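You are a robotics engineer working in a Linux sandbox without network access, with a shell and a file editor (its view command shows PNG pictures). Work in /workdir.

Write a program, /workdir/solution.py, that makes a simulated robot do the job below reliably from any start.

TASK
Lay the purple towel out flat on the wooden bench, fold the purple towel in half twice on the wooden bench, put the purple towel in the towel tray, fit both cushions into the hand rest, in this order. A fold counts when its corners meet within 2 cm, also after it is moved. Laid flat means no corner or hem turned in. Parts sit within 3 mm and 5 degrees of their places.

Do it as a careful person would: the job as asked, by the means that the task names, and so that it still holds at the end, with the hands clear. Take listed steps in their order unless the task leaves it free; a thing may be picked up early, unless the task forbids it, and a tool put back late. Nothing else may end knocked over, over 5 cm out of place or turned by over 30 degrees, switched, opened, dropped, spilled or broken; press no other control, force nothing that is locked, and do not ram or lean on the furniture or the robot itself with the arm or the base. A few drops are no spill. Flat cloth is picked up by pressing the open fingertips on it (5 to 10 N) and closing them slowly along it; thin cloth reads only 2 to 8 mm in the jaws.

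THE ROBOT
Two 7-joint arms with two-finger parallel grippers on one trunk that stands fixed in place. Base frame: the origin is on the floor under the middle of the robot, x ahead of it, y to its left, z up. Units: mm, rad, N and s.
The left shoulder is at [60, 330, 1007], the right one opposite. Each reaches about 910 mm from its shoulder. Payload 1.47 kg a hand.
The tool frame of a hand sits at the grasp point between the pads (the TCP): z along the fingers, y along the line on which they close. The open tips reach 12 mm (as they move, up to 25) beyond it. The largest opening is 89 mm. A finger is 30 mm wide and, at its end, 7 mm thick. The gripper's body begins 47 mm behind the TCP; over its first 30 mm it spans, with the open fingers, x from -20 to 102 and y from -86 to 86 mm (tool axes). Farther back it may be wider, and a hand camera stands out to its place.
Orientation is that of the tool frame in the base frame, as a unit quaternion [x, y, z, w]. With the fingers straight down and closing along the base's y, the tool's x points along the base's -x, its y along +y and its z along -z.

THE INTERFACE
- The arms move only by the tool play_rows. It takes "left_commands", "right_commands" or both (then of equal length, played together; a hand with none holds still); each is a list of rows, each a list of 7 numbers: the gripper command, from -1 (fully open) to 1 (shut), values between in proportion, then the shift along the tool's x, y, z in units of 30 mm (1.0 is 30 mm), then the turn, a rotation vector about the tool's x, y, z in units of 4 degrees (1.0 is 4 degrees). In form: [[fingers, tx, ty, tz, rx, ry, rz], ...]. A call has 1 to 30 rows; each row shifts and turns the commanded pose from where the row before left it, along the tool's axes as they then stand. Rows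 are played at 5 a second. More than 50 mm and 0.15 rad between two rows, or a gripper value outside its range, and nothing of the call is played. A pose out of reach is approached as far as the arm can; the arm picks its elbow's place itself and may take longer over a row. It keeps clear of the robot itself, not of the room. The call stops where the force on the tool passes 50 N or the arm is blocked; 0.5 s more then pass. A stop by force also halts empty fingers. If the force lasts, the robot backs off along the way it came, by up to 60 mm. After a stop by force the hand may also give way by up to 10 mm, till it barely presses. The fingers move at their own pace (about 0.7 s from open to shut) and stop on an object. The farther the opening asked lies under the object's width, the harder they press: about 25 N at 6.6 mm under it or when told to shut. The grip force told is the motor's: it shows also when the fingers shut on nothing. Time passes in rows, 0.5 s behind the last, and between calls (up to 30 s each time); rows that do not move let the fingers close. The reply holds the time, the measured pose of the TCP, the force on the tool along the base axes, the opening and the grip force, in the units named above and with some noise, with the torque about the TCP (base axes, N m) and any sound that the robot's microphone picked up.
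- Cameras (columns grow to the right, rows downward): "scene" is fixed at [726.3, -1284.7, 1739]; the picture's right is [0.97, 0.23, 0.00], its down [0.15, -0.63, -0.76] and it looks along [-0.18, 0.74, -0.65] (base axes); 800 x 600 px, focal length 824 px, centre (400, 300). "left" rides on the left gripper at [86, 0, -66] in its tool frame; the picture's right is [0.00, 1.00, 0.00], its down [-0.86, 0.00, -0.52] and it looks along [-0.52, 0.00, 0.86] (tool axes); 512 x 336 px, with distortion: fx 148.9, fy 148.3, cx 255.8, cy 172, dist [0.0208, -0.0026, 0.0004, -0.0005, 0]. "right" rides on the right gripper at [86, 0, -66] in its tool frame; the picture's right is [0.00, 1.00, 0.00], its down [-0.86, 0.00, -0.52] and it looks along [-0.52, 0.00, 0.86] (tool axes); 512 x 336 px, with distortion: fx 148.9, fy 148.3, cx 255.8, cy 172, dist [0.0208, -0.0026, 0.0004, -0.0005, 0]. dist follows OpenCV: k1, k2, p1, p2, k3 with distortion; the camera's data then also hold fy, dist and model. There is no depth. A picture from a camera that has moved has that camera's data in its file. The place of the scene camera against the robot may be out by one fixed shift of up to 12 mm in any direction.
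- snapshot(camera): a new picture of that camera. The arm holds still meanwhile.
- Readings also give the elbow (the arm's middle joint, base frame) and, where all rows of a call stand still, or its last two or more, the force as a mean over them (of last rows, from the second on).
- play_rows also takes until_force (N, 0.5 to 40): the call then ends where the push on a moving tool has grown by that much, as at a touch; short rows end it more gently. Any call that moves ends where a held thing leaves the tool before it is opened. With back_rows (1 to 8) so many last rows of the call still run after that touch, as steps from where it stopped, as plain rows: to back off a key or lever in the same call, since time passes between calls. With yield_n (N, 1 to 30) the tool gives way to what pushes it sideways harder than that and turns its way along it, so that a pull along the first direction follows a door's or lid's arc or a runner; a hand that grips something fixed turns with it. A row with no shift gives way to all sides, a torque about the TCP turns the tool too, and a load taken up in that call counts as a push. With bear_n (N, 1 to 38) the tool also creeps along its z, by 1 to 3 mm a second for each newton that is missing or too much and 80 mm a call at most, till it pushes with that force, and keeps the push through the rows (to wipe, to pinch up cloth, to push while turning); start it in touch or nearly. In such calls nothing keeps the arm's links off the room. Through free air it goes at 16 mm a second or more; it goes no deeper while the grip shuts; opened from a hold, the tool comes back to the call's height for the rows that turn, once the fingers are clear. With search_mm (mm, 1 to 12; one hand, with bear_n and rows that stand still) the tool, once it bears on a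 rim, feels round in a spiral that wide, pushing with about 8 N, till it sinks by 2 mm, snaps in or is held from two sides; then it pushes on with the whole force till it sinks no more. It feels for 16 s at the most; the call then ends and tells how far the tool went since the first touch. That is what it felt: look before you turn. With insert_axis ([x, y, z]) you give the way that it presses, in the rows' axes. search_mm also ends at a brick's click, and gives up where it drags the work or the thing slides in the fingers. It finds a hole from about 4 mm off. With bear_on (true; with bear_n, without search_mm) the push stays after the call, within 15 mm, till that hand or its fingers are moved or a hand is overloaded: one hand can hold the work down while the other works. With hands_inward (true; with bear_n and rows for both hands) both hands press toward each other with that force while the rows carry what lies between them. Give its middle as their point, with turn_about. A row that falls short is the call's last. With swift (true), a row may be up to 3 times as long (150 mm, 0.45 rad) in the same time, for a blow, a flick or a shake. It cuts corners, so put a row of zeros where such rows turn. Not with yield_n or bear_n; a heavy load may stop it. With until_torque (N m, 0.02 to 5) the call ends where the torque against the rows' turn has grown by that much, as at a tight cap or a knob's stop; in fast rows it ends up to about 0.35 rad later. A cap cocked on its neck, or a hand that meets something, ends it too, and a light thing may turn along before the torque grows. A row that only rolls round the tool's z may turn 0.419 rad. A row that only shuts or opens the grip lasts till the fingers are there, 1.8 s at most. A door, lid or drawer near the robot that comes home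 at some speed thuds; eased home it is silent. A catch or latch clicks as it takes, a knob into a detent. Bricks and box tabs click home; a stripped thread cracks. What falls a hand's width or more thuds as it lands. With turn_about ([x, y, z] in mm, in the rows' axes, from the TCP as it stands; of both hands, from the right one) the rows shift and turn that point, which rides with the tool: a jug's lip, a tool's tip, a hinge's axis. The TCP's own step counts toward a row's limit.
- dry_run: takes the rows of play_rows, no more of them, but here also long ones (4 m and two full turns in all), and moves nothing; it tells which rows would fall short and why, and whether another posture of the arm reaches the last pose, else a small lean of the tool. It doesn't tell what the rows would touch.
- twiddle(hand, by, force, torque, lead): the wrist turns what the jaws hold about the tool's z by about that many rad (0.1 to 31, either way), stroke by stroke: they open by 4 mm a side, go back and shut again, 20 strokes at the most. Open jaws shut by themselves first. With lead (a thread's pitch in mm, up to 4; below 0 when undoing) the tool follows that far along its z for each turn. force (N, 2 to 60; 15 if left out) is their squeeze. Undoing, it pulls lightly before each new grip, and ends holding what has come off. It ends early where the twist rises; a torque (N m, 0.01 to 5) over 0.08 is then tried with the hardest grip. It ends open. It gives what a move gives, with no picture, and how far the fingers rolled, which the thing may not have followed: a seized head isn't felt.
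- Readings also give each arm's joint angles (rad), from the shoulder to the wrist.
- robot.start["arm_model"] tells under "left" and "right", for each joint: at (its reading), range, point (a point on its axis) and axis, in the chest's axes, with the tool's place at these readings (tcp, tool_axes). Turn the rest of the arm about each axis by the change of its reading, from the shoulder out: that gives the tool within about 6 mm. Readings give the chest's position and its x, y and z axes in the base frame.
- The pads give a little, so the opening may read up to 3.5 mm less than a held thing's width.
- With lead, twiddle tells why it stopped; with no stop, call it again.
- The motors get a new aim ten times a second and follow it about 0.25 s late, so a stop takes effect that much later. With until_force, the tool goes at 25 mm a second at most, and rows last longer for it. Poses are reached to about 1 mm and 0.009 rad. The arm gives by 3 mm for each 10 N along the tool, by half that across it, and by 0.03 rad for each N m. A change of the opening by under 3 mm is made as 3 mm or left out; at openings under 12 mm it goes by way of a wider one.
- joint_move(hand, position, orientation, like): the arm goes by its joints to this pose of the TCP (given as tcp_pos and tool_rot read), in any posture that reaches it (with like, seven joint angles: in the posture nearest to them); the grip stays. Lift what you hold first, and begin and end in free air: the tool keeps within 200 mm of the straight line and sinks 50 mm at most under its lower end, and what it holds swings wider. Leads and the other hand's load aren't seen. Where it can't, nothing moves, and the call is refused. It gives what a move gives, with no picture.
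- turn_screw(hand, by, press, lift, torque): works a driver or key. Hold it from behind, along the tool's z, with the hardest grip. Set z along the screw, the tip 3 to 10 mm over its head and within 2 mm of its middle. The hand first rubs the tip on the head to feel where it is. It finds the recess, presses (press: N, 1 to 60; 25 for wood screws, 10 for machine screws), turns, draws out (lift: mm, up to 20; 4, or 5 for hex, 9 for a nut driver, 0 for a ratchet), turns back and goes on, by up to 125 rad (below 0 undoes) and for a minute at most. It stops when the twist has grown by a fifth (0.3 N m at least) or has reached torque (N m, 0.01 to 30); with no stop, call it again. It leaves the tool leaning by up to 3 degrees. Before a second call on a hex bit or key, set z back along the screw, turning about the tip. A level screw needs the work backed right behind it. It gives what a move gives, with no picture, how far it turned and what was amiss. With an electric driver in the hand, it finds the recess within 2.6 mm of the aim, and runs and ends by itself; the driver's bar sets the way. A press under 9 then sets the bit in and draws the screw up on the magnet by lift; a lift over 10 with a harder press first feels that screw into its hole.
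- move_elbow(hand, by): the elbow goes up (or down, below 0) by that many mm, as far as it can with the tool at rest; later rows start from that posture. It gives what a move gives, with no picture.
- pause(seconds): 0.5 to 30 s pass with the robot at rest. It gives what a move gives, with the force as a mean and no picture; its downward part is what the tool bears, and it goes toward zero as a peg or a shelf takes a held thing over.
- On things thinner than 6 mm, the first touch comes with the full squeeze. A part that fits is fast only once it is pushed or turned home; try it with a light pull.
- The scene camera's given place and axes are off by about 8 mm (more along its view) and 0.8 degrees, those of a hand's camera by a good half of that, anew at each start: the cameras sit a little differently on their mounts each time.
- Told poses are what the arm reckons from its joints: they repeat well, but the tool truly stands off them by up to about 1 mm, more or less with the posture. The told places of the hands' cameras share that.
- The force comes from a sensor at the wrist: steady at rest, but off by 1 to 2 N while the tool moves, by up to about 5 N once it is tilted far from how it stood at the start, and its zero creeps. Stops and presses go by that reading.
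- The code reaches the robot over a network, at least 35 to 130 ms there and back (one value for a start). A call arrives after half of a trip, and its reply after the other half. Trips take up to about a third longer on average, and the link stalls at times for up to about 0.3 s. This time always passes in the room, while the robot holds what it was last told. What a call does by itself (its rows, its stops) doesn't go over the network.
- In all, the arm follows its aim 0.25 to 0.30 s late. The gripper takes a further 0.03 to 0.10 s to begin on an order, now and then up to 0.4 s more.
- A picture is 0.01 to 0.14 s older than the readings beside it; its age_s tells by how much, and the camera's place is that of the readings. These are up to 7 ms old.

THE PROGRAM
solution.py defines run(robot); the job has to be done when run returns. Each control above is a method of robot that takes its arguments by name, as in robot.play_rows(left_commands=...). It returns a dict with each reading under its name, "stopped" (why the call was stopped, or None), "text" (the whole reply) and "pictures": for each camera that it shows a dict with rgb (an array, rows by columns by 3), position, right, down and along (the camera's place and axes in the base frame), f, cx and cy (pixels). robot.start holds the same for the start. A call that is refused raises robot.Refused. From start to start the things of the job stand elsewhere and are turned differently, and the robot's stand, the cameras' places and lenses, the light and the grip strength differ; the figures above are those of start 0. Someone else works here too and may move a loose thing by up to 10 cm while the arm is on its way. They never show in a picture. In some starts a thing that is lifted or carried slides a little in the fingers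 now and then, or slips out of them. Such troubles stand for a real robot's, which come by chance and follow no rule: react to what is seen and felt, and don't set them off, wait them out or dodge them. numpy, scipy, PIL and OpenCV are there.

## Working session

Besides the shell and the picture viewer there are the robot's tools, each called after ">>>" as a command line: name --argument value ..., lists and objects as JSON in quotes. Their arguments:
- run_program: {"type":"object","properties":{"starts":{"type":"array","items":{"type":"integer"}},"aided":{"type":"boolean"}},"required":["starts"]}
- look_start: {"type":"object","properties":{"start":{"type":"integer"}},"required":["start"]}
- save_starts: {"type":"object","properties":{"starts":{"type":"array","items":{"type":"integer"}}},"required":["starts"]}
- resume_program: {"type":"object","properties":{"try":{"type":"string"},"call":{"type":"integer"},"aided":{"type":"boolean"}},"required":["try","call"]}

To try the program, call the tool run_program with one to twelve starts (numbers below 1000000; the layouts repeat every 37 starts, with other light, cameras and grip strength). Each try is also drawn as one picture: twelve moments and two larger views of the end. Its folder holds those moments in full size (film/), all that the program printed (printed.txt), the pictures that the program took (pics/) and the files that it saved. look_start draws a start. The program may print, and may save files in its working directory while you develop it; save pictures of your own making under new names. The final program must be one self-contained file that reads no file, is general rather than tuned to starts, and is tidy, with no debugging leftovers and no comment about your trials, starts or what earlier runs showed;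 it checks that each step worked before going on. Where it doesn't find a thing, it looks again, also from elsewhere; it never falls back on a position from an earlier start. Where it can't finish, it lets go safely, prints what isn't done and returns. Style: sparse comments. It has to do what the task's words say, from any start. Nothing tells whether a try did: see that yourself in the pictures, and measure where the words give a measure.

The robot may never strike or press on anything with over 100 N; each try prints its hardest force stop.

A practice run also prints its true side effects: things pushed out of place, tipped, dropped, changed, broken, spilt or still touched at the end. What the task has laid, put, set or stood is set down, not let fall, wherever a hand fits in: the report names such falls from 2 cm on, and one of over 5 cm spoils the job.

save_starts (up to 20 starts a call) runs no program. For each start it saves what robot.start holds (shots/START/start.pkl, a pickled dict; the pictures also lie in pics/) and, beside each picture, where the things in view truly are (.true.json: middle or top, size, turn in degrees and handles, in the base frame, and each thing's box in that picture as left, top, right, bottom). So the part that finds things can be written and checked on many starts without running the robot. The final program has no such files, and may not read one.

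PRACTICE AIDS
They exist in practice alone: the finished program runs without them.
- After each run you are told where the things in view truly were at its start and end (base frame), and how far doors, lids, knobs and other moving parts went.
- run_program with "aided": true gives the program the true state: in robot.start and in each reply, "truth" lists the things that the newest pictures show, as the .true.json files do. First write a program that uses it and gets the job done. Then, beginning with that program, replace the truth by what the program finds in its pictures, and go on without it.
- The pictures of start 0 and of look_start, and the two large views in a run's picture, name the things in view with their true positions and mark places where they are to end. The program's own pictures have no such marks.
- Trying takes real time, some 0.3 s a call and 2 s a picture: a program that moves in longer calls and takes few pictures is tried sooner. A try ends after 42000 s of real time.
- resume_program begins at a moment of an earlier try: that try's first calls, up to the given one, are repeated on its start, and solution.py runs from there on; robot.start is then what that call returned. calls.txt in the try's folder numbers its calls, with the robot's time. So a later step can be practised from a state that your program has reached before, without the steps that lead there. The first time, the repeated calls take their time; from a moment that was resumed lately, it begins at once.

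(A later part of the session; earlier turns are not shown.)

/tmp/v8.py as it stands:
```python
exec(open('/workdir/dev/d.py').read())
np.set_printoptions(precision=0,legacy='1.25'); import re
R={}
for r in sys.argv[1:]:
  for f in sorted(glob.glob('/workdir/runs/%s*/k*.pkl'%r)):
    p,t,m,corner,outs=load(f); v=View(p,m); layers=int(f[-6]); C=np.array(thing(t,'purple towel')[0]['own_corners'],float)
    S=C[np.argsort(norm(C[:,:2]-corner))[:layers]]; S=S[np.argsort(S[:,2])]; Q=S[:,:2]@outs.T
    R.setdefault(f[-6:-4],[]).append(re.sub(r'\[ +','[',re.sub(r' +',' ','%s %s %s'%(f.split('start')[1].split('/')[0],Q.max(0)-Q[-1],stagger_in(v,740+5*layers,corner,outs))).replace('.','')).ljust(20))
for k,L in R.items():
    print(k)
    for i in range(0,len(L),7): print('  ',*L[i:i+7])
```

>>> run_program --starts '[37,40,43,47,52,54,63,64,65,68,69,71]' --aided true

```text
start 37: the program ran to its end; ended at 310 s after 171 calls; force stops 0; side effects: none; picture: runs/036_start37/film.png
truly, at the start (base frame, mm): purple towel middle [491.0, 141.0, 762.0], its own corners [[407.0, 194.0, 743.0], [494.0, 86.0, 743.0], [607.0, 109.0, 743.0], [438.0, 219.0, 755.0]], 26% lying open; wooden bench top [730.0, -145.0, 740.0], turned 90.0 degrees; mani tray top [500.0, -501.0, 744.0], turned -94.0 degrees; hand rest middle [845.0, -401.0, 769.0], turned -79.0 degrees; cushion middle [708.0, -434.0, 756.0], turned -70.0 degrees; cushion middle [711.0, -568.0, 756.0], turned -34.0 degrees
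truly, at the end (base frame, mm): purple towel middle [496.0, -483.0, 761.0], its own corners [[396.0, -427.0, 758.0], [405.0, -431.0, 751.0], [409.0, -427.0, 747.0], [410.0, -427.0, 764.0]], 24% lying open; wooden bench top [730.0, -145.0, 740.0], turned 90.0 degrees; mani tray top [500.0, -501.0, 744.0], turned -94.0 degrees; hand rest middle [845.0, -402.0, 769.0], turned -79.0 degrees; cushion middle [853.0, -448.0, 806.0], turned -79.0 degrees; cushion middle [835.0, -357.0, 806.0], turned -79.0 degrees; towel tray middle [500.0, -501.0, 751.0], turned -94.0 degrees

start 40: the program ran to its end; ended at 673 s after 329 calls; force stops 0; side effects: none; picture: runs/036_start40/film.png
truly, at the start (base frame, mm): purple towel middle [473.0, 315.0, 763.0], its own corners [[389.0, 372.0, 743.0], [473.0, 262.0, 743.0], [588.0, 283.0, 743.0], [430.0, 395.0, 749.0]], 25% lying open; wooden bench top [630.0, -45.0, 740.0], turned 90.0 degrees; mani tray top [404.0, -390.0, 744.0], turned -93.0 degrees; hand rest middle [698.0, -374.0, 769.0], turned -96.0 degrees; cushion middle [597.0, -315.0, 756.0], turned -84.0 degrees; cushion middle [589.0, -460.0, 756.0], turned -90.0 degrees; towel tray middle [404.0, -390.0, 751.0], turned -93.0 degrees
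truly, at the end (base frame, mm): purple towel middle [399.0, -375.0, 759.0], its own corners [[300.0, -327.0, 752.0], [297.0, -322.0, 762.0], [306.0, -336.0, 769.0], [306.0, -324.0, 747.0]], 24% lying open; wooden bench top [630.0, -45.0, 740.0], turned 90.0 degrees; mani tray top [404.0, -391.0, 744.0], turned -93.0 degrees; hand rest middle [698.0, -374.0, 769.0], turned -96.0 degrees; cushion middle [695.0, -419.0, 806.0], turned -96.0 degrees; cushion middle [703.0, -329.0, 806.0], turned 84.0 degrees; towel tray middle [404.0, -391.0, 751.0], turned -93.0 degrees

start 43: the program ran to its end; ended at 438 s after 219 calls; force stops 0; side effects: none; picture: runs/036_start43/film.png
truly, at the start (base frame, mm): purple towel middle [505.0, 283.0, 761.0], its own corners [[424.0, 347.0, 743.0], [492.0, 228.0, 743.0], [610.0, 223.0, 743.0], [519.0, 432.0, 743.0]], 29% lying open; wooden bench top [730.0, -95.0, 740.0], turned 90.0 degrees; mani tray top [505.0, -473.0, 744.0], turned -92.0 degrees; hand rest middle [846.0, -408.0, 769.0], turned 37.0 degrees; cushion middle [692.0, -368.0, 756.0], turned -80.0 degrees; cushion middle [693.0, -515.0, 756.0], turned -84.0 degrees; towel tray middle [505.0, -473.0, 751.0], turned -92.0 degrees
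truly, at the end (base frame, mm): purple towel middle [502.0, -463.0, 758.0], its own corners [[396.0, -408.0, 759.0], [404.0, -413.0, 754.0], [411.0, -412.0, 747.0], [411.0, -410.0, 767.0]], 25% lying open; wooden bench top [730.0, -95.0, 740.0], turned 90.0 degrees; mani tray top [505.0, -473.0, 744.0], turned -92.0 degrees; hand rest middle [827.0, -414.0, 769.0], turned 38.0 degrees; cushion middle [863.0, -386.0, 806.0], turned 38.0 degrees; cushion middle [791.0, -444.0, 806.0], turned 38.0 degrees; towel tray middle [505.0, -473.0, 751.0], turned -92.0 degrees

start 47: the program ran to its end; ended at 301 s after 170 calls; force stops 0; side effects: none; picture: runs/036_start47/film.png
truly, at the start (base frame, mm): purple towel middle [433.0, 198.0, 763.0], its own corners [[351.0, 258.0, 743.0], [432.0, 145.0, 743.0], [546.0, 176.0, 746.0], [390.0, 278.0, 750.0]], 25% lying open; wooden bench top [680.0, -145.0, 740.0], turned 90.0 degrees; mani tray top [466.0, -504.0, 744.0], turned -90.0 degrees; hand rest middle [757.0, -530.0, 769.0], turned -100.0 degrees; cushion middle [653.0, -440.0, 756.0], turned -87.0 degrees; cushion middle [656.0, -569.0, 756.0], turned -87.0 degrees; towel tray middle [466.0, -504.0, 751.0], turned -90.0 degrees
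truly, at the end (base frame, mm): purple towel middle [463.0, -495.0, 758.0], its own corners [[356.0, -444.0, 760.0], [364.0, -449.0, 754.0], [370.0, -446.0, 747.0], [369.0, -450.0, 767.0]], 25% lying open; wooden bench top [680.0, -145.0, 740.0], turned 90.0 degrees; mani tray top [466.0, -504.0, 744.0], turned -90.0 degrees; hand rest middle [757.0, -530.0, 769.0], turned -100.0 degrees; cushion middle [750.0, -577.0, 806.0], turned -100.0 degrees; cushion middle [765.0, -485.0, 806.0], turned -99.0 degrees; towel tray middle [466.0, -504.0, 751.0], turned -90.0 degrees

start 52: the program ran to its end; ended at 334 s after 175 calls; force stops 0; side effects: none; picture: runs/036_start52/film.png
truly, at the start (base frame, mm): purple towel middle [414.0, 284.0, 762.0], its own corners [[361.0, 370.0, 743.0], [388.0, 232.0, 743.0], [500.0, 198.0, 743.0], [403.0, 375.0, 752.0]], 25% lying open; wooden bench top [630.0, -145.0, 740.0], turned 90.0 degrees; mani tray top [387.0, -527.0, 744.0], turned -91.0 degrees; hand rest middle [746.0, -396.0, 769.0], turned 129.0 degrees; cushion middle [586.0, -427.0, 756.0], turned -103.0 degrees; cushion middle [630.0, -599.0, 756.0], turned -65.0 degrees; towel tray middle [387.0, -527.0, 751.0], turned -91.0 degrees
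truly, at the end (base frame, mm): purple towel middle [380.0, -514.0, 760.0], its own corners [[277.0, -458.0, 758.0], [284.0, -465.0, 755.0], [303.0, -481.0, 747.0], [286.0, -462.0, 774.0]], 25% lying open; wooden bench top [630.0, -145.0, 740.0], turned 90.0 degrees; mani tray top [387.0, -527.0, 744.0], turned -91.0 degrees; hand rest middle [746.0, -396.0, 769.0], turned 129.0 degrees; cushion middle [716.0, -360.0, 806.0], turned 129.0 degrees; cushion middle [774.0, -433.0, 806.0], turned -51.0 degrees; towel tray middle [387.0, -527.0, 751.0], turned -91.0 degrees

start 54: the program ran to its end; ended at 744 s after 375 calls; force stops 0; side effects: mani tray was pushed out of place; picture: runs/036_start54/film.png
truly, at the start (base frame, mm): purple towel middle [458.0, 207.0, 762.0], its own corners [[377.0, 268.0, 743.0], [456.0, 155.0, 743.0], [568.0, 192.0, 743.0], [422.0, 286.0, 756.0]], 25% lying open; wooden bench top [630.0, -145.0, 740.0], turned 90.0 degrees; mani tray top [407.0, -512.0, 744.0], turned -95.0 degrees; hand rest middle [740.0, -446.0, 769.0], turned -137.0 degrees; cushion middle [595.0, -430.0, 756.0], turned -90.0 degrees; cushion middle [595.0, -550.0, 756.0], turned -90.0 degrees; towel tray middle [407.0, -512.0, 751.0], turned -95.0 degrees
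truly, at the end (base frame, mm): purple towel middle [555.0, 27.0, 743.0], its own corners [[420.0, 221.0, 746.0], [423.0, -172.0, 748.0], [696.0, -160.0, 748.0], [692.0, 225.0, 747.0]], 100% lying open; wooden bench top [630.0, -145.0, 740.0], turned 90.0 degrees; mani tray top [346.0, -572.0, 744.0], turned -95.0 degrees; hand rest middle [740.0, -446.0, 769.0], turned -137.0 degrees; cushion middle [595.0, -430.0, 756.0], turned -90.0 degrees; cushion middle [595.0, -550.0, 756.0], turned -90.0 degrees; towel tray middle [346.0, -572.0, 751.0], turned -95.0 degrees
Stopped (time): the towel is not folded twice and in its tray, and the cushions are not both in the hand rest.

start 63: the program ran to its end; ended at 708 s after 323 calls; force stops 0; side effects: none; picture: runs/036_start63/film.png
truly, at the start (base frame, mm): purple towel middle [491.0, 193.0, 762.0], its own corners [[408.0, 249.0, 743.0], [491.0, 139.0, 743.0], [605.0, 165.0, 744.0], [443.0, 268.0, 759.0]], 25% lying open; wooden bench top [680.0, -145.0, 740.0], turned 90.0 degrees; mani tray top [452.0, -517.0, 744.0], turned -91.0 degrees; hand rest middle [769.0, -447.0, 769.0], turned -94.0 degrees; cushion middle [644.0, -380.0, 756.0], turned 89.0 degrees; cushion middle [664.0, -575.0, 756.0], turned -77.0 degrees; towel tray middle [452.0, -517.0, 751.0], turned -91.0 degrees
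truly, at the end (base frame, mm): purple towel middle [461.0, 23.0, 754.0], its own corners [[449.0, 244.0, 745.0], [374.0, -49.0, 743.0], [476.0, -202.0, 744.0], [577.0, 79.0, 743.0]], 43% lying open; wooden bench top [680.0, -145.0, 740.0], turned 90.0 degrees; mani tray top [452.0, -518.0, 744.0], turned -91.0 degrees; hand rest middle [769.0, -447.0, 769.0], turned -94.0 degrees; cushion middle [644.0, -380.0, 756.0], turned 89.0 degrees; cushion middle [664.0, -575.0, 756.0], turned -77.0 degrees; towel tray middle [452.0, -518.0, 751.0], turned -91.0 degrees
Stopped (time): the towel is not folded twice and in its tray, and the cushions are not both in the hand rest.

start 64: the program ran to its end; ended at 292 s after 165 calls; force stops 0; side effects: none; picture: runs/036_start64/film.png
truly, at the start (base frame, mm): purple towel middle [401.0, 227.0, 762.0], its own corners [[353.0, 313.0, 743.0], [374.0, 174.0, 743.0], [492.0, 150.0, 747.0], [394.0, 318.0, 756.0]], 26% lying open; wooden bench top [630.0, -145.0, 740.0], turned 90.0 degrees; mani tray top [410.0, -501.0, 744.0], turned -90.0 degrees; hand rest middle [700.0, -429.0, 769.0], turned -88.0 degrees; cushion middle [609.0, -419.0, 756.0], turned -82.0 degrees; cushion middle [602.0, -587.0, 756.0], turned -77.0 degrees; towel tray middle [410.0, -501.0, 751.0], turned -90.0 degrees
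truly, at the end (base frame, mm): purple towel middle [405.0, -490.0, 760.0], its own corners [[308.0, -436.0, 758.0], [315.0, -430.0, 751.0], [309.0, -434.0, 750.0], [323.0, -439.0, 769.0]], 24% lying open; wooden bench top [630.0, -145.0, 740.0], turned 90.0 degrees; mani tray top [410.0, -501.0, 744.0], turned -90.0 degrees; hand rest middle [700.0, -429.0, 769.0], turned -88.0 degrees; cushion middle [699.0, -382.0, 806.0], turned -88.0 degrees; cushion middle [702.0, -475.0, 806.0], turned -88.0 degrees; towel tray middle [410.0, -501.0, 751.0], turned -90.0 degrees

start 65: the program ran to its end; ended at 341 s after 182 calls; force stops 0; side effects: none; picture: runs/036_start65/film.png
truly, at the start (base frame, mm): purple towel middle [476.0, 199.0, 762.0], its own corners [[392.0, 253.0, 743.0], [479.0, 146.0, 743.0], [592.0, 173.0, 744.0], [424.0, 276.0, 750.0]], 25% lying open; wooden bench top [630.0, -145.0, 740.0], turned 90.0 degrees; mani tray top [378.0, -513.0, 744.0], turned -93.0 degrees; hand rest middle [742.0, -401.0, 769.0], turned -107.0 degrees; cushion middle [599.0, -429.0, 756.0], turned -105.0 degrees; cushion middle [610.0, -576.0, 756.0], turned -52.0 degrees
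truly, at the end (base frame, mm): purple towel middle [368.0, -496.0, 760.0], its own corners [[264.0, -451.0, 757.0], [278.0, -440.0, 754.0], [279.0, -427.0, 749.0], [283.0, -442.0, 763.0]], 24% lying open; wooden bench top [630.0, -145.0, 740.0], turned 90.0 degrees; mani tray top [378.0, -513.0, 744.0], turned -93.0 degrees; hand rest middle [742.0, -401.0, 769.0], turned -107.0 degrees; cushion middle [755.0, -358.0, 806.0], turned -107.0 degrees; cushion middle [729.0, -445.0, 806.0], turned 73.0 degrees; towel tray middle [378.0, -513.0, 751.0], turned -93.0 degrees

start 68: the program ran to its end; ended at 424 s after 218 calls; force stops 0; side effects: none; picture: runs/036_start68/film.png
truly, at the start (base frame, mm): purple towel middle [431.0, 245.0, 762.0], its own corners [[365.0, 317.0, 743.0], [414.0, 191.0, 743.0], [535.0, 182.0, 748.0], [444.0, 394.0, 743.0]], 28% lying open; wooden bench top [630.0, -145.0, 740.0], turned 90.0 degrees; mani tray top [390.0, -513.0, 744.0], turned -100.0 degrees; hand rest middle [737.0, -399.0, 769.0], turned 79.0 degrees; cushion middle [605.0, -382.0, 756.0], turned -78.0 degrees; cushion middle [621.0, -576.0, 756.0], turned -63.0 degrees; towel tray middle [390.0, -513.0, 751.0], turned -100.0 degrees
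truly, at the end (base frame, mm): purple towel middle [384.0, -499.0, 759.0], its own corners [[308.0, -443.0, 769.0], [301.0, -424.0, 747.0], [308.0, -425.0, 753.0], [298.0, -431.0, 761.0]], 23% lying open; wooden bench top [630.0, -145.0, 740.0], turned 90.0 degrees; mani tray top [390.0, -513.0, 744.0], turned -100.0 degrees; hand rest middle [741.0, -400.0, 769.0], turned 76.0 degrees; cushion middle [730.0, -445.0, 806.0], turned 76.0 degrees; cushion middle [753.0, -356.0, 806.0], turned 76.0 degrees; towel tray middle [390.0, -513.0, 751.0], turned -100.0 degrees

start 69: the program ran to its end; ended at 391 s after 196 calls; force stops 0; side effects: none; picture: runs/036_start69/film.png
truly, at the start (base frame, mm): purple towel middle [445.0, 223.0, 763.0], its own corners [[393.0, 311.0, 743.0], [418.0, 172.0, 743.0], [539.0, 158.0, 746.0], [437.0, 313.0, 751.0]], 25% lying open; wooden bench top [630.0, -145.0, 740.0], turned 90.0 degrees; mani tray top [400.0, -490.0, 744.0], turned -90.0 degrees; hand rest middle [736.0, -522.0, 769.0], turned -9.0 degrees; cushion middle [603.0, -383.0, 756.0], turned 60.0 degrees; cushion middle [588.0, -552.0, 756.0], turned -93.0 degrees; towel tray middle [400.0, -490.0, 751.0], turned -90.0 degrees
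truly, at the end (base frame, mm): purple towel middle [395.0, -473.0, 759.0], its own corners [[288.0, -430.0, 758.0], [293.0, -432.0, 751.0], [301.0, -425.0, 747.0], [306.0, -425.0, 769.0]], 24% lying open; wooden bench top [630.0, -145.0, 740.0], turned 90.0 degrees; mani tray top [400.0, -490.0, 744.0], turned -90.0 degrees; hand rest middle [728.0, -522.0, 769.0], turned -9.0 degrees; cushion middle [774.0, -530.0, 806.0], turned -10.0 degrees; cushion middle [683.0, -515.0, 806.0], turned 170.0 degrees; towel tray middle [400.0, -490.0, 751.0], turned -90.0 degrees

start 71: the program ran to its end; ended at 710 s after 320 calls; force stops 0; side effects: none; picture: runs/036_start71/film.png
truly, at the start (base frame, mm): purple towel middle [449.0, 349.0, 762.0], its own corners [[384.0, 421.0, 743.0], [432.0, 295.0, 743.0], [554.0, 284.0, 746.0], [462.0, 498.0, 743.0]], 28% lying open; wooden bench top [730.0, 5.0, 740.0], turned 90.0 degrees; mani tray top [485.0, -363.0, 744.0], turned -87.0 degrees; hand rest middle [838.0, -241.0, 769.0], turned 43.0 degrees; cushion middle [681.0, -250.0, 756.0], turned -109.0 degrees; cushion middle [713.0, -420.0, 756.0], turned -83.0 degrees; towel tray middle [485.0, -363.0, 751.0], turned -87.0 degrees
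truly, at the end (base frame, mm): purple towel middle [516.0, 70.0, 749.0], its own corners [[475.0, -155.0, 753.0], [429.0, 115.0, 743.0], [567.0, 306.0, 743.0], [461.0, -24.0, 743.0]], 52% lying open; wooden bench top [730.0, 5.0, 740.0], turned 90.0 degrees; mani tray top [485.0, -363.0, 744.0], turned -87.0 degrees; hand rest middle [838.0, -241.0, 769.0], turned 43.0 degrees; cushion middle [681.0, -250.0, 756.0], turned -109.0 degrees; cushion middle [713.0, -420.0, 756.0], turned -83.0 degrees; towel tray middle [485.0, -363.0, 751.0], turned -87.0 degrees
Stopped (time): the towel is not folded twice and in its tray, and the cushions are not both in the hand rest.
```

```bash
cd /workdir; python3 dev/ca.py 036; python3 /tmp/v8.py 036; for s in 37 40 43 47 52 54 63 64 65 68 69 71; do echo "== $s: $(grep -E '^\* (drag|spread|check|spoilt|inside)|^V|FITTED' runs/036_start$s/log.txt | sed -E 's/^\* drag (l|r).*/D\1/; s/^\* spread.* (400|280) (True|False)/S\1/; s/^\* check (l|r)[a-z]* ([0-9]) (.*)/c\2\1\3/; s/^\* spoilt/SPOILT/; s/^\* inside (\[[^]]*\]).*/in\1/; s/^V.*/V/; s/ +/ /g' | tr '\n' ' ')"; done
```

```text
37 None None      | 16   6, -1  14,  3  -2, -1 | 16   6, -1  13,  4  -3,  1 | 14   4, -4  13,  0  -1, -0 |  [14.5 1. ] 18.1 17.3 15.9
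40 None None      | 16   3,  2  10,  4  -6, -0 | 20   3,  2  10,  4  -9, -1 | 17   6, -4   9,  1  -1,-12 |  [11. 12.] 17.3 15.7 15.2
43 None None      | 12   6,  1  11,  5   1, -1 | 13   6,  1  11,  6  -1,  1 | 16   7, -1  15,  4  -0,  2 |  [16.5 1.5] 18.0 16.6 15.8
47 None None      | 15   7, -1  15,  3   5, -5 | 16   7, -1  15,  4   4, -7 | 14   6, -2  14,  4   1, -4 |  [13. 6.5] 16.8 15.2 15.2
52 None None      | 16   9, -1  15,  5   8, -2 | 16   9, -2  15,  6   6,  1 | 35  17, 19  22, 26  14, 21 |  [12.5 3. ] 16.8 15.6 15.1
54 None None      | 14   6, -1  12,  2   1, -6 | 18   6, -1  12,  3  -4, -6 | 22   3,-16   7,-12 -11,-20 |  [16.5 21. ] 16.3 14.7 14.0
54 None None      | 22   6, -3  17, -3  -4,  2 | 23   7, -3  17, -1  -6, -2 | 25   6, -8  17, -2  -6,  6 |  [25.5 1. ] 16.1 15.2 14.0
63 None None      | 13  -2,  3  10,  2  -3,  3 | 16  -2,  3  10,  3  -6,  1 | 17  -2, -5  11, -5  -6, -2 |  [31. 2.] 18.4 16.8 16.0
64 None None      | 13   4,  0   7,  2  -4, -4 | 14   4, -1   7,  1  -5, -6 | 15  -6,  4   1, -2 -14, -6 |  [16. 6.5] 20.7 19.2 16.5
65 None None      | 11   5, -5  10, -5  -1, -2 | 12   5, -5  10, -4  -2, -3 | 28   1,-13  14,-24  -4,-15 |  [ 9.5 13. ] 16.3 15.5 14.8
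68 None None      | 15   5,  0  15, -2   0, -5 | 15   5, -0  13,  1  -2, -2 | 20  -7,  0   2, -7 -10,-18 |  [ 0. 18.] 19.6 18.7 17.2
69 None None      |  9  -0,  2   4,  7  -5,  4 | 12  -0,  2   3,  7  -8,  2 | 19   8, -7  13, -5  -5, -0 |  [18.5 0.5] 16.4 15.6 14.8
2l
   37 [8 0] [0 0]       40 [7 0] [5 0]       43 [6 0] [0 0]       47 [8 0] [0 0]       52 [9 0] [0 0]       54 [5 0] [6 0]       54 [9 4] [10 2]     
   63 [3 0] [2 0]       64 [0 8] [0 0]       65 [7 0] [0 0]       68 [7 0] [0 1]       69 [10 1] [0 1]      71 [6 0] [0 0]      
2r
   37 [0 2] [0 0]       40 [0 0] [0 0]       43 [0 1] [0 2]       47 [0 2] [0 2]       52 [0 3] [0 2]       54 [0 1] [0 1]       54 [0 3] [0 3]      
   63 [2 0] [0 0]       64 [0 0] [0 0]       65 [0 7] [0 5]       68 [0 1] [0 0]       69 [1 0] [0 0]       71 [0 0] [0 0]      
4l
   37 [16 4] [17 0]     40 [16 4] [14 4]     43 [10 6] [18 1]     47 [11 7] [12 1]     52 [8 6] [13 0]      54 [12 8] [14 0]     54 [21 0] [18 0]    
   63 [13 0] [14 0]     64 [12 5] [13 2]     65 [11 2] [0 0]      68 [15 5] [12 4]     69 [9 3] [12 0]      71 [22 0] [22 0]    
4r
   37 [14 0] [14 1]     40 [10 13] [11 12]   43 [15 1] [16 2]     47 [13 6] [13 6]     52 [9 4] [12 3]      54 [18 19] [16 21]   54 [24 0] [26 1]    
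   63 [17 2] [31 2]     64 [15 9] [16 6]     65 [18 15] [20 13]   68 [12 18] [0 18]    69 [18 0] [18 0]    
== 37: Dl * spread [(array([589.1, 140.1]), -67, 22, True, 45), (array([513.9, -23.4]), -135, 28, True, 17)] 400.0 False * spread [(array([457.3, 185.6]), -135, 90, True, 45), (array([ 457.5, -141.3]), 140, -95, True, 45)] 400.0 True c2l[0. 0.] c2r[0.5 0. ] c4l[17. 0.] V in[-41.5 -15.7] c4r[14.5 1. ] FITTED 
== 40: Dl * spread [(array([597.8, 144.2]), 108, 27, True, 45), (array([505.3, -11.7]), 43, 30, True, 17)] 400.0 False Dl * spread [(array([413.1, 217.9]), -10, -35, True, 45), (array([471.1, 59.9]), -93, -14, True, 17)] 400.0 False * spread [(array([666.1, 160.7]), -41, 176, True, 45), (array([ 488. , -112.1]), 116, -71, True, 45)] 400.0 True * spread [(array([699.5, 255. ]), -113, 158, False, 45), (array([491.7, -33.5]), 99, -54, True, 45)] 400.0 True Dr Dl Dl Dl Dl Dl Dl * spread [(array([547.7, 163.2]), -45, 0, True, 45), (array([ 475.8, -153.1]), 9, 36, True, 45)] 400.0 False * spread [(array([537.4, 195. ]), -140, 95, True, 45), (array([ 555.1, -137.8]), 148, -103, True, 45)] 400.0 True c2l[5. 0.] c2r[0. 0.5] c4l[14.5 4. ] V in[-21. -6.2] c4r[11. 12.] FITTED 
== 43: Dl * spread [(array([637.7, 116.3]), 99, 36, True, 45), (array([522.5, -26.2]), 37, 36, True, 17)] 400.0 False * spread [(array([453.6, 181.1]), -133, 88, True, 45), (array([ 464.4, -146.6]), 145, -100, True, 45)] 400.0 True c2l[0. 0.] c2r[0. 1.5] c4l[18. 0.5] V in[-40.1 -22.7] c4r[16.5 1.5] FITTED 
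== 47: Dl * spread [(array([459.3, 151.7]), 12, -37, True, 45), (array([616.5, 8. ]), -88, -27, True, 45)] 280.0 False * spread [(array([711.6, 182.8]), -34, 169, True, 45), (array([399.1, 68.6]), 65, -20, True, 45)] 400.0 True c2l[0. 0.] c2r[0.5 1.5] c4l[12.5 1. ] V in[-35.4 -21.7] c4r[13. 6.5] FITTED 
== 52: Dl * spread [(array([442. , 192.9]), 7, -32, True, 45), (array([589.8, 38. ]), -92, -23, True, 45)] 280.0 False * spread [(array([710.8, 185.5]), -31, 166, True, 45), (array([396.8, 61. ]), 69, -24, True, 45)] 400.0 True c2l[0. 0.] c2r[0. 2.] c4l[13. 0.5] V in[-31.4 -21.9] c4r[12.5 3. ] FITTED 
== 54: Dl * spread [(array([484.4, 151.3]), 3, -28, True, 45), (array([622.8, -6. ]), -91, -24, True, 45)] 280.0 False * spread [(array([714., 182.]), -30, 165, True, 45), (array([400.1, 70.2]), 66, -21, True, 45)] 400.0 True c2l[6. 0.] c2r[0. 1.] c4l[13.5 0.5] V in[-32.7 -23.8] c4r[16.5 21. ] SPOILT 2 Dr Dl * spread [(array([466.5, 179.9]), -136, 91, True, 45), (array([ 410.7, -137. ]), 122, -77, True, 45)] 400.0 True c2l[10.5 1.5] c2r[0. 3.5] c4l[18. 0.5] V in[-23.4 -16.8] c4r[25.5 1. ] SPOILT 2 Dr Dl Dl Dl Dl Dl Dl Dl * spread [(array([445.8, 153.2]), -151, 106, True, 45), (array([ 469.8, -167.9]), 4, -139, True, 45)] 400.0 True * spread [(array([692.3, 188.6]), -48, 183, True, 45), (array([ 576.6, -124.1]), 121, -76, True, 45)] 400.0 True * spread [(array([564.6, 270.6]), -149, 104, True, 45), (array([501.6, -60.2]), 127, -82, True, 45)] 400.0 True 
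== 63: Dl Dl * spread [(array([420. , 227.7]), -3, -42, True, 45), (array([502.3, 36.8]), -91, -16, True, 17)] 400.0 False * spread [(array([451.5, 197.5]), -133, 88, True, 45), (array([ 463.3, -136. ]), 139, -94, True, 45)] 400.0 True c2l[1.5 0. ] c2r[0. 0.] c4l[13.5 0.5] V in[-18.9 -6.8] c4r[31. 2.] SPOILT 2 Dr Dl Dl * spread [(array([511.3, 15.1]), 87, 20, True, 17), (array([ 465.7, -156. ]), 10, 35, True, 45)] 400.0 False Dl Dl Dl * spread [(array([589.8, 15.3]), 109, 46, True, 45), (array([ 475.6, -178.5]), 4, 61, True, 45)] 280.0 False * spread [(array([480.6, 99.5]), -119, 94, True, 45), (array([ 552.2, -104.4]), -25, -90, True, 45)] 280.0 True * spread [(array([713.9, 174.5]), -27, 162, True, 45), (array([400.1, 43.9]), 66, -21, True, 45)] 400.0 True * spread [(array([673.8, 204.7]), -39, -6, True, 45), (array([ 668.2, -135.6]), 49, -4, True, 45)] 400.0 False * spread [(array([668.8, 203.8]), -43, -2, True, 45), (array([ 671. , -137.9]), 49, -4, True, 45)] 400.0 False * spread [(array([670.5, 203.5]), -45, 0, True, 45), (array([ 674.6, -137. ]), 49, -4, True, 45)] 400.0 False Dl 
== 64: Dl * spread [(array([446.4, 181.7]), 3, -28, True, 45), (array([572.4, 24.6]), -91, -24, True, 45)] 280.0 False * spread [(array([708.2, 187.3]), -29, 164, True, 45), (array([400.1, 56.2]), 69, -24, True, 45)] 400.0 True c2l[0. 0.] c2r[0.5 0. ] c4l[13. 1.5] V in[-42.3 -27. ] c4r[16. 6.5] FITTED 
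== 65: Dl * spread [(array([591. , 153.3]), -62, 17, True, 45), (array([514.6, -5.4]), -136, 29, True, 17)] 400.0 False * spread [(array([583.9, 148.3]), -62, 17, True, 45), (array([513.8, -10.6]), -134, 27, True, 17)] 400.0 False * spread [(array([464.2, 192.8]), -135, 90, True, 45), (array([ 458. , -132.9]), 145, -100, True, 45)] 400.0 True c2l[0. 0.] c2r[0. 5.] c4l[0. 0.] V in[-34.7 -21.6] c4r[ 9.5 13. ] FITTED 
== 68: Dl * spread [(array([469.4, 162.5]), 5, -30, True, 45), (array([618.9, 9.3]), -90, -25, True, 45)] 280.0 False * spread [(array([708.7, 183.7]), -29, 164, True, 45), (array([397.3, 58.6]), 68, -23, True, 45)] 400.0 True * spread [(array([474.8, 228.8]), -143, 98, True, 45), (array([ 445.3, -109.6]), 133, -88, True, 45)] 400.0 True c2l[0. 1.] c2r[0. 0.] c4l[12. 3.5] V in[-38.5 -25.2] c4r[ 0. 18.] FITTED 
== 69: Dl * spread [(array([478.1, 156.9]), 3, -28, True, 45), (array([621. , -0.8]), -92, -23, True, 45)] 280.0 False * spread [(array([709.4, 179.7]), -28, 163, True, 45), (array([405.2, 47.9]), 67, -22, True, 45)] 400.0 True * spread [(array([674.1, 207.6]), -47, 2, True, 45), (array([ 664.1, -132.6]), 44, 1, True, 45)] 400.0 False c2l[0. 1.] c2r[0. 0.] c4l[11.5 0.5] V in[-40.4 -11.4] c4r[18.5 0.5] FITTED 
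== 71: Dl * spread [(array([479.6, 206.6]), -3, -22, True, 45), (array([607.5, 34.5]), -97, -18, True, 45)] 280.0 False * spread [(array([715.6, 197.8]), -29, 164, True, 45), (array([427.4, 102.8]), 65, -20, True, 45)] 400.0 True c2l[0. 0.] c2r[0.5 0. ] c4l[22.5 0.5] SPOILT 1 Dl Dl Dl Dl Dl * spread [(array([573.1, -52.6]), 71, 84, True, 45), (array([ 469.5, -132.1]), -10, 75, True, 45)] 280.0 False * spread [(array([676.2, 4.5]), 39, 68, True, 17), (array([457.7, -90.7]), -24, 69, True, 45)] 400.0 False * spread [(array([668.4, 70.2]), 109, -2, True, 17), (array([ 672.6, -100.6]), 40, 5, True, 45)] 400.0 False * spread [(array([657.5, 66.9]), 122, -15, True, 17), (array([ 683. , -105.3]), 39, 6, True, 45)] 400.0 False Dr Dl Dl Dl Dl Dl Dl Dl 
```

```bash
cd /workdir; for s in 52 65 68 54 47; do echo == $s; grep -A22 -m1 '^V' runs/036_start$s/log.txt | grep -vE 'TXT|raise' | sed -E 's/ wall=[0-9]+//; s/ +/ /g' | paste - - | cut -c1-260 | head -10; done; cat /tmp/v7.py; ls runs/036_start52 runs/036_start52/film
```

```text
== 52
V None None	[104] down t=203.7 r [517.9 -97.1 759.5 81.5 -7.8 1.3] sw1 F[ 0.1 -0.6 3.4] w88.8 g0
 T [[407, -144, 752], [413, -138, 747], [412, -129, 743], [414, -136, 771]] open 0.26 top 776	[106] shut t=211.4 r [493.6 -92.2 771.2 81.7 -26.3 4.3] sw0 F[0.2 1.8 6.9] w16.8 g22
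 T [[406, -146, 751], [414, -140, 747], [412, -131, 743], [411, -137, 768]] open 0.21 top 798	[107] turned t=213.2 r [467.7 -91.4 858.6 81.1 -27.6 3.8] sw0 F[-0.1 0.1 -0.6] w15.6 g19
 T [[428, -153, 771], [445, -145, 771], [461, -132, 755], [402, -139, 792]] open 0.15 top 885	[108] gate t=217.2 r [ 346.5 -456.1 863.3 -0.7 0.4 27.8] sw4 F[ 0.3 -0.5 -0.2] w15.1 g18
 T [[281, -419, 776], [291, -433, 773], [311, -445, 755], [288, -406, 795]] open 0.15 top 889	[109] over t=220.1 r [ 346.7 -530.8 784.5 -0.4 0.2 28.3] sw9 F[0. 0.1 1.7] w15.1 g18
 T [[279, -455, 762], [286, -461, 758], [306, -480, 747], [288, -460, 779]] open 0.20 top 810	[110] in t=221.1 r [ 346.7 -543.3 776.6 -0.7 0.6 33.6] sw13 F[0.5 1.3 4.8] w15.6 g19
 T [[282, -459, 765], [289, -465, 760], [306, -480, 747], [291, -467, 780]] open 0.21 top 803	[111] opened t=223.8 r [ 346.5 -562.7 769.6 -0.3 -0.1 11.3] sw7 F[-0.2 1. 1.7] w76.8 g1
 T [[279, -458, 761], [286, -465, 757], [305, -481, 747], [288, -465, 776]] open 0.24 top 782	[112] released t=225.3 r [ 345.7 -562.1 839.8 -0.3 0. 11. ] sw1 F[0.5 0. 0.5] w76.3 g0
 T [[277, -458, 758], [284, -465, 755], [303, -481, 747], [286, -462, 774]] open 0.25 top 782	[118] look v07 area 0.22 [([291, -589], 0.04), ([469, -580], 0.3), ([472, -438], 0.55), ([279, -456], 0.51)]
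 T [[277, -458, 758], [284, -465, 755], [303, -481, 747], [286, -462, 774]] open 0.25 top 782	* inside [-31.4 -21.9] [-4.1 11.6]
== 65
V None None	[121] down t=226.4 r [529.6 -90.6 758.3 88.5 -7.9 0.3] sw2 F[-1. -0.5 4.3] w88.8 g0
 T [[429, -150, 755], [429, -145, 749], [425, -140, 744], [426, -138, 760]] open 0.27 top 776	[123] shut t=233.4 r [506.3 -90. 770. 88.1 -26.4 0.8] sw0 F[ 0.5 -1.4 5.2] w16.3 g25
 T [[428, -149, 754], [429, -144, 749], [424, -139, 744], [427, -137, 760]] open 0.19 top 798	[124] turned t=235.5 r [477.9 -89.8 859.6 88.3 -28. 0.6] sw0 F[-0.3 -1.5 -0.8] w15.5 g24
 T [[435, -156, 787], [438, -146, 776], [460, -139, 747], [428, -141, 788]] open 0.15 top 884	[125] gate t=239.8 r [ 344.1 -441.5 863.4 -3.1 1.4 28.1] sw7 F[-0.8 -0.7 -1.5] w14.8 g21
 T [[273, -391, 798], [285, -397, 783], [296, -397, 765], [288, -388, 798]] open 0.14 top 885	[126] over t=242.6 r [ 339.2 -516.6 784.1 -3.1 1.6 28.1] sw8 F[-1.1 -0.3 -0.4] w14.8 g20
 T [[266, -446, 757], [281, -435, 754], [283, -422, 749], [285, -436, 763]] open 0.20 top 805	[127] in t=243.7 r [ 338.5 -528.3 776.8 -3.3 1.9 33.2] sw12 F[-1.2 0. 1. ] w14.8 g21
 T [[267, -452, 757], [281, -442, 755], [283, -428, 749], [287, -444, 763]] open 0.21 top 797	[128] opened t=246.5 r [ 337.6 -546.5 769.5 -2.6 0.6 11.1] sw6 F[-0.6 0.4 1.2] w77.7 g1
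 T [[266, -451, 757], [280, -440, 755], [281, -427, 749], [285, -442, 763]] open 0.24 top 791	[129] released t=248.0 r [ 337. -546.7 839.4 -2.8 0.6 11. ] sw4 F[-0.5 -0.1 -0.1] w77.3 g0
 T [[264, -451, 757], [278, -440, 754], [279, -427, 749], [283, -442, 763]] open 0.24 top 790	[135] look v08 area 0.21 [([282, -572], 0.04), ([382, -556], 0.0), ([444, -565], 0.16), ([469, -429], 0.92), ([286, -430], 0.79)]
 T [[264, -451, 757], [278, -440, 754], [279, -427, 749], [283, -442, 763]] open 0.24 top 790	* inside [-34.7 -21.6] [ 6.2 -16.6]
== 68
V None None	[124] down t=236.6 r [ 513.9 -125.5 759.4 88.9 -7.9 0.5] sw2 F[-1.9 -0.9 5.4] w89.1 g1
 T [[413, -172, 770], [408, -172, 743], [408, -177, 749], [410, -186, 760]] open 0.26 top 772	[126] shut t=244.1 r [ 487.8 -123.8 771.2 88.5 -26.8 0.4] sw0 F[-1.7 -1.5 7.6] w19.6 g28
 T [[411, -162, 770], [409, -164, 743], [409, -169, 749], [408, -177, 757]] open 0.20 top 787	[127] turned t=245.9 r [ 463.1 -124.9 859.8 88.7 -27.7 0.7] sw1 F[-0.3 -0.2 -0.9] w18.7 g26
 T [[407, -174, 801], [457, -179, 764], [434, -176, 776], [422, -181, 782]] open 0.13 top 876	[128] gate t=250.7 r [ 369.2 -437.3 864.3 -10.2 4.8 27.6] sw5 F[ 0. 0.1 -0.4] w17.2 g21
 T [[324, -377, 807], [307, -425, 764], [313, -403, 773], [307, -390, 787]] open 0.13 top 879	[129] over t=253.5 r [ 352.9 -511.5 784.7 -10.3 5.1 27.4] sw7 F[-0.8 -0.5 2.7] w17.2 g21
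 T [[309, -438, 768], [305, -421, 747], [309, -421, 753], [299, -426, 761]] open 0.19 top 800	[130] in t=254.5 r [ 352.7 -523.1 778. -10.2 6.1 32.9] sw11 F[-0.8 1.9 6.5] w17.2 g21
 T [[314, -444, 769], [308, -424, 747], [315, -426, 754], [305, -431, 761]] open 0.20 top 794	[131] opened t=257.1 r [ 347.8 -542.2 769.4 -10.1 1.7 11.3] sw6 F[0.2 0.8 2.8] w76.8 g1
 T [[312, -443, 769], [304, -423, 747], [311, -425, 753], [301, -430, 761]] open 0.23 top 785	[132] released t=258.6 r [ 347.7 -542.6 838.5 -10.4 1.7 11. ] sw3 F[ 0. 0. -0.3] w76.3 g0
 T [[308, -443, 769], [301, -424, 747], [308, -425, 753], [298, -431, 761]] open 0.23 top 785	[138] look v08 area 0.20 [([296, -559], 0.2), ([446, -580], 0.08), ([494, -446], 0.42), ([308, -428], 0.24)]
 T [[308, -443, 769], [301, -424, 747], [308, -425, 753], [298, -431, 761]] open 0.23 top 785	* inside [-38.5 -25.2] [ 2.9 -12.9]
== 54
V None None	[107] down t=199.5 r [525.3 -87.3 759. 87.1 -7.9 0.5] sw2 F[-0.5 -0.6 3.2] w88.8 g1
 T [[418, -142, 759], [421, -136, 749], [421, -130, 743], [427, -131, 770]] open 0.26 top 775	[109] shut t=206.4 r [500.4 -85.6 770.9 87.2 -26.5 1.3] sw0 F[-0.7 0.2 6.9] w16.3 g27
 T [[415, -142, 756], [419, -136, 749], [418, -130, 743], [424, -126, 770]] open 0.21 top 793	[110] turned t=208.2 r [475.6 -84.9 859.6 86.8 -27.7 1.3] sw0 F[ 0. 0. -1.2] w14.7 g22
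 T [[426, -147, 779], [443, -142, 773], [457, -142, 764], [417, -129, 794]] open 0.14 top 883	[111] gate t=212.4 r [ 374.9 -438.3 864.3 -5.1 2.3 28.1] sw4 F[ 0.2 -0.1 -0.8] w14.0 g20
 T [[310, -387, 784], [317, -399, 776], [322, -391, 763], [330, -382, 799]] open 0.14 top 888	[112] over t=215.2 r [ 369.5 -513.3 784.8 -4.8 2.4 27.7] sw8 F[-0.2 -0.4 2.2] w14.0 g21
 T [[305, -434, 761], [310, -438, 753], [315, -423, 747], [323, -438, 766]] open 0.21 top 808	[113] in t=216.2 r [ 369.8 -526.2 777.3 -4.9 3.1 33.6] sw13 F[-0.4 0.5 2.6] w14.5 g21
 T [[309, -437, 762], [313, -441, 753], [317, -426, 747], [327, -446, 767]] open 0.22 top 799	[114] opened t=218.8 r [ 366.8 -544.9 769.6 -4.6 0.9 10.6] sw8 F[0.1 0.5 1.5] w76.8 g1
 T [[305, -435, 762], [309, -439, 753], [313, -422, 747], [323, -443, 766]] open 0.25 top 785	[115] released t=220.2 r [ 366. -545.5 838.7 -4.6 0.9 10.5] sw1 F[ 0. -0.3 -0.9] w76.4 g0
 T [[304, -434, 762], [308, -438, 753], [311, -422, 747], [321, -442, 766]] open 0.25 top 783	[121] look v07 area 0.22 [([308, -565], 0.04), ([481, -572], 0.11), ([507, -435], 0.74), ([316, -431], 0.0)]
 T [[304, -434, 762], [308, -438, 753], [311, -422, 747], [321, -442, 766]] open 0.25 top 783	* inside [-32.7 -23.8] [ 2.5 -15.4]
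== 47
V None None	[113] down t=203.2 r [ 513.5 -104.4 759.2 83.7 -7.7 0.8] sw1 F[0.6 0.2 4.1] w88.8 g1
 T [[407, -155, 756], [411, -147, 750], [410, -140, 743], [417, -144, 772]] open 0.27 top 775	[115] shut t=210.2 r [ 488.8 -100.5 771.6 84.1 -26.8 2.6] sw0 F[-1.4 -0.3 7. ] w16.8 g28
 T [[408, -156, 755], [413, -148, 750], [412, -141, 743], [419, -145, 773]] open 0.20 top 795	[116] turned t=211.9 r [ 464.1 -100.3 860. 84.1 -27.6 2.8] sw0 F[ 0.4 0.5 -0.9] w15.2 g25
 T [[436, -164, 777], [442, -153, 773], [457, -147, 764], [411, -149, 795]] open 0.15 top 883	[117] gate t=215.9 r [ 424.6 -432.6 862.9 0.2 0.1 28. ] sw1 F[ 0.1 0.4 -0.8] w14.8 g24
 T [[360, -398, 781], [372, -410, 776], [380, -423, 766], [372, -387, 798]] open 0.14 top 889	[118] over t=218.7 r [ 428.6 -508. 785.2 0.9 -0.8 28. ] sw11 F[0.3 0.3 1.7] w15.2 g24
 T [[356, -442, 760], [366, -449, 754], [372, -445, 747], [369, -447, 767]] open 0.20 top 811	[119] in t=219.7 r [ 427.5 -519.9 777.7 0.5 -0. 33.6] sw13 F[0.5 1.4 4.1] w15.2 g25
 T [[360, -444, 761], [368, -451, 755], [374, -447, 747], [373, -451, 769]] open 0.21 top 803	[120] opened t=222.3 r [ 427.7 -539.2 768.9 0.8 -0.4 11. ] sw11 F[0.4 0.3 0.8] w77.2 g1
 T [[357, -444, 761], [365, -450, 754], [371, -446, 747], [370, -451, 768]] open 0.25 top 781	[121] released t=223.7 r [ 427.2 -539.4 838.4 0.8 -0.3 10.9] sw5 F[ 0.3 0.2 -0.2] w76.8 g0
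 T [[356, -444, 760], [364, -449, 754], [370, -446, 747], [369, -450, 767]] open 0.25 top 780	[127] look v07 area 0.22 [([380, -576], 0.35), ([557, -555], 0.1), ([557, -413], 0.51), ([370, -442], 0.31)]
 T [[356, -444, 760], [364, -449, 754], [370, -446, 747], [369, -450, 767]] open 0.25 top 780	* inside [-35.4 -21.7] [-3.9 -9.9]
exec(open('/workdir/dev/d.py').read())
ims=[];labs=[]
for f in sys.argv[1:]:
    p,t,m,corner,outs=load(f); v=View(p,m); layers=int(f[-6]); z=740+5*layers
    plan=Plan(v,corner-70,corner+70,z,0.5); im=np.clip(plan.rgb*1.3,0,255).astype(np.uint8)
    e=plan.purple^(cv2.erode(plan.purple.astype(np.uint8),disc(1))>0); im[e]=(255,0,0)
    for c in thing(t,'purple towel')[0]['own_corners']:
        q=((np.array(c[:2])-plan.low)/plan.cell).astype(int); cv2.drawMarker(im,(int(q[1]),int(q[0])),(0,255,0),cv2.MARKER_CROSS,7)
    ims.append(Image.fromarray(im[::-1,::-1])); labs.append(f.split('start')[1][:-4]+str(stagger_in(v,z,corner,outs)))
mont(ims,'/workdir/view/a.png',6,240,labs)
runs/036_start52:
c01_press1l.pkl
c02_press1r.pkl
c03_shut1l.pkl
c04_shut1r.pkl
c05_press2l.pkl
c06_shut2l.pkl
calls.txt
d064_1l.pkl
d065_1r.pkl
d067_1l.pkl
d068_1r.pkl
d088_2l.pkl
film
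film.png
k073_2l.pkl
k075_2r.pkl
k093_4l.pkl
k120_4r.pkl
log.txt
mount.pkl
p01_tray.pkl
p02_rest.pkl
p03_loose.pkl
p04_hover.pkl
p05_rest.pkl
p06_loose.pkl
p07_hover.pkl
p08_rest.pkl
p09_loose.pkl
p10_hover.pkl
p11_rest.pkl
pics
printed.txt
solution.py
v01.pkl
v02.pkl
v03.pkl
v04.pkl
v05.pkl
v06.pkl
v07.pkl

runs/036_start52/film:
00_0s.png
01_20s.png
02_39s.png
03_73s.png
04_94s.png
05_113s.png
06_134s.png
07_163s.png
08_195s.png
09_249s.png
10_293s.png
11_334s.png
```

```bash
cd /workdir; for r in $(ls runs | sed 's/_.*//' | sort -u); do d=$(ls -d runs/${r}_* | head -1); echo "$r n=$(ls -d runs/${r}_* | wc -l) $(grep -A1 'def carry' $d/solution.py | sed -n 2p | cut -c9-170) | $(grep -hE '^(VAR|DEPTHS)' $d/solution.py | cut -c1-200| tr '\n' ' ')"; done; ls dev /tmp/*.py | tr '\n' ' '
```

```text
003 n=1  | 
004 n=1  | 
005 n=1  | 
006 n=3  | 
007 n=12  | 
008 n=4  | 
009 n=1  | 
010 n=1  | 
011 n=4  | 
012 n=1  | 
013 n=4 R,FR,FL=C=quad(cloth,260); shot('scene','ends') | 
014 n=4 R,FR,FL=C=quad(cloth,260); shot('scene','ends') | 
015 n=4  | 
016 n=4 """Takes the folded towel by its closed end and lays it along the tray, free end first.""" | 
017 n=4 """Takes the folded towel by its closed end and lays it along the tray, free end first.""" | 
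018 n=8 """Takes the folded towel by its closed end and lays it along the tray, free end first.""" | 
019 n=1 """Takes the folded towel by its closed end and lays it along the tray, free end first.""" | 
020 n=8 """Takes the folded towel by its open end and lays it along the tray, closed end first.""" | VAR = {0: dict(), 1: dict(astride=9, cap=400), 2: dict(inset=60), 3: dict(astride=9, inset=60, aside=20), 
021 n=12 """Takes the folded towel by its open end and lays it along the tray, closed end first.""" | 
022 n=12 """Takes the folded towel by an open side and lays it along the tray, the opposite fold first.""" | 
023 n=12 """Takes the folded towel by its second fold and trails it into the tray, away from the robot.""" | 
024 n=1 """Takes the folded towel by its far side and tows it over the tray's rim; its layers would shift if it hung free.""" | 
025 n=1 """Takes the folded towel by its far side and tows it over the tray's rim; its layers would shift if it hung free.""" | 
026 n=1 """Takes the folded towel by its far side and tows it over the tray's rim; its layers would shift if it hung free.""" | 
027 n=12 """Takes the folded towel by its far side and tows it over the tray's rim; its layers would shift if it hung free.""" | 
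028 n=12 """Takes the folded towel by its far side and tows it over the tray's rim; its layers would shift if it hung free.""" | 
029 n=12 """Takes the folded towel by its far side and tows it over the tray's rim; its layers would shift if it hung free.""" | 
030 n=1 """Takes the folded towel by its far side and tows it over the tray's rim; its layers would shift if it hung free.""" | 
031 n=1 """Takes the folded towel by its far side and tows it over the tray's rim; its layers would shift if it hung free.""" | VAR = dict(depth=62, aside=30, over=10, high=48, low=22, tilt=25) 
032 n=1 """Takes the folded towel by its far side and tows it over the tray's rim; its layers would shift if it hung free.""" | VAR = dict(depth=62, aside=30, high=35, tilt=28, arc=0.7, ahead=0) 
033 n=1 """Takes the folded towel by its far side and tows it over the tray's rim; its layers would shift if it hung free.""" | VAR = dict(depth=62, aside=30, ahead=8, land=[(95, 120), (90, 100), (48, 86), (15, 56), (2, 28)]) 
034 n=12 """Scoops the folded towel up by its far side and lays it in the tray hems first, so that nothing rubs its layers apart.""" | 
035 n=12 """Scoops the folded towel up by its far side and lays it in the tray hems first, so that nothing rubs its layers apart.""" | VAR = [dict(depth=71, aside=30), dict(depth=80, aside=30), dict(depth=71, aside=48), dict(depth=80, aside=10), dict(depth=71, aside=10), dict(depth=80, aside=48)] 
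036 n=12 """Scoops the folded towel up by its far side and lays it in the tray hems first, so that nothing rubs its layers apart.""" | 
/tmp/e.py /tmp/ed.py /tmp/el.py /tmp/f1.py /tmp/f2.py /tmp/f3.py /tmp/f4.py /tmp/h_fold_tow.py /tmp/m.py /tmp/s1.py /tmp/t.py /tmp/v1.py /tmp/v10.py /tmp/v11.py /tmp/v2.py /tmp/v3.py /tmp/v4.py /tmp/v5.py /tmp/v6.py /tmp/v7.py /tmp/v8.py /tmp/v9.py /tmp/var.py  dev: build.py ca.py cb.py cc.py cv.py d.py decide.py e1.py e10.py e11.py e12.py e13.py e14.py e15.py e16.py e17.py e18.py e19.py e2.py e20.py e21.py e3.py e4.py e5.py e6.py e7.py e8.py e9.py f1.py fa.py fb.py fing.pkl fing.py fing2.py fo.py hooks.py lib0.py mock.py mont.py sc.py setp.sh sm.py sn.py st.py views.py z_run.py 
```

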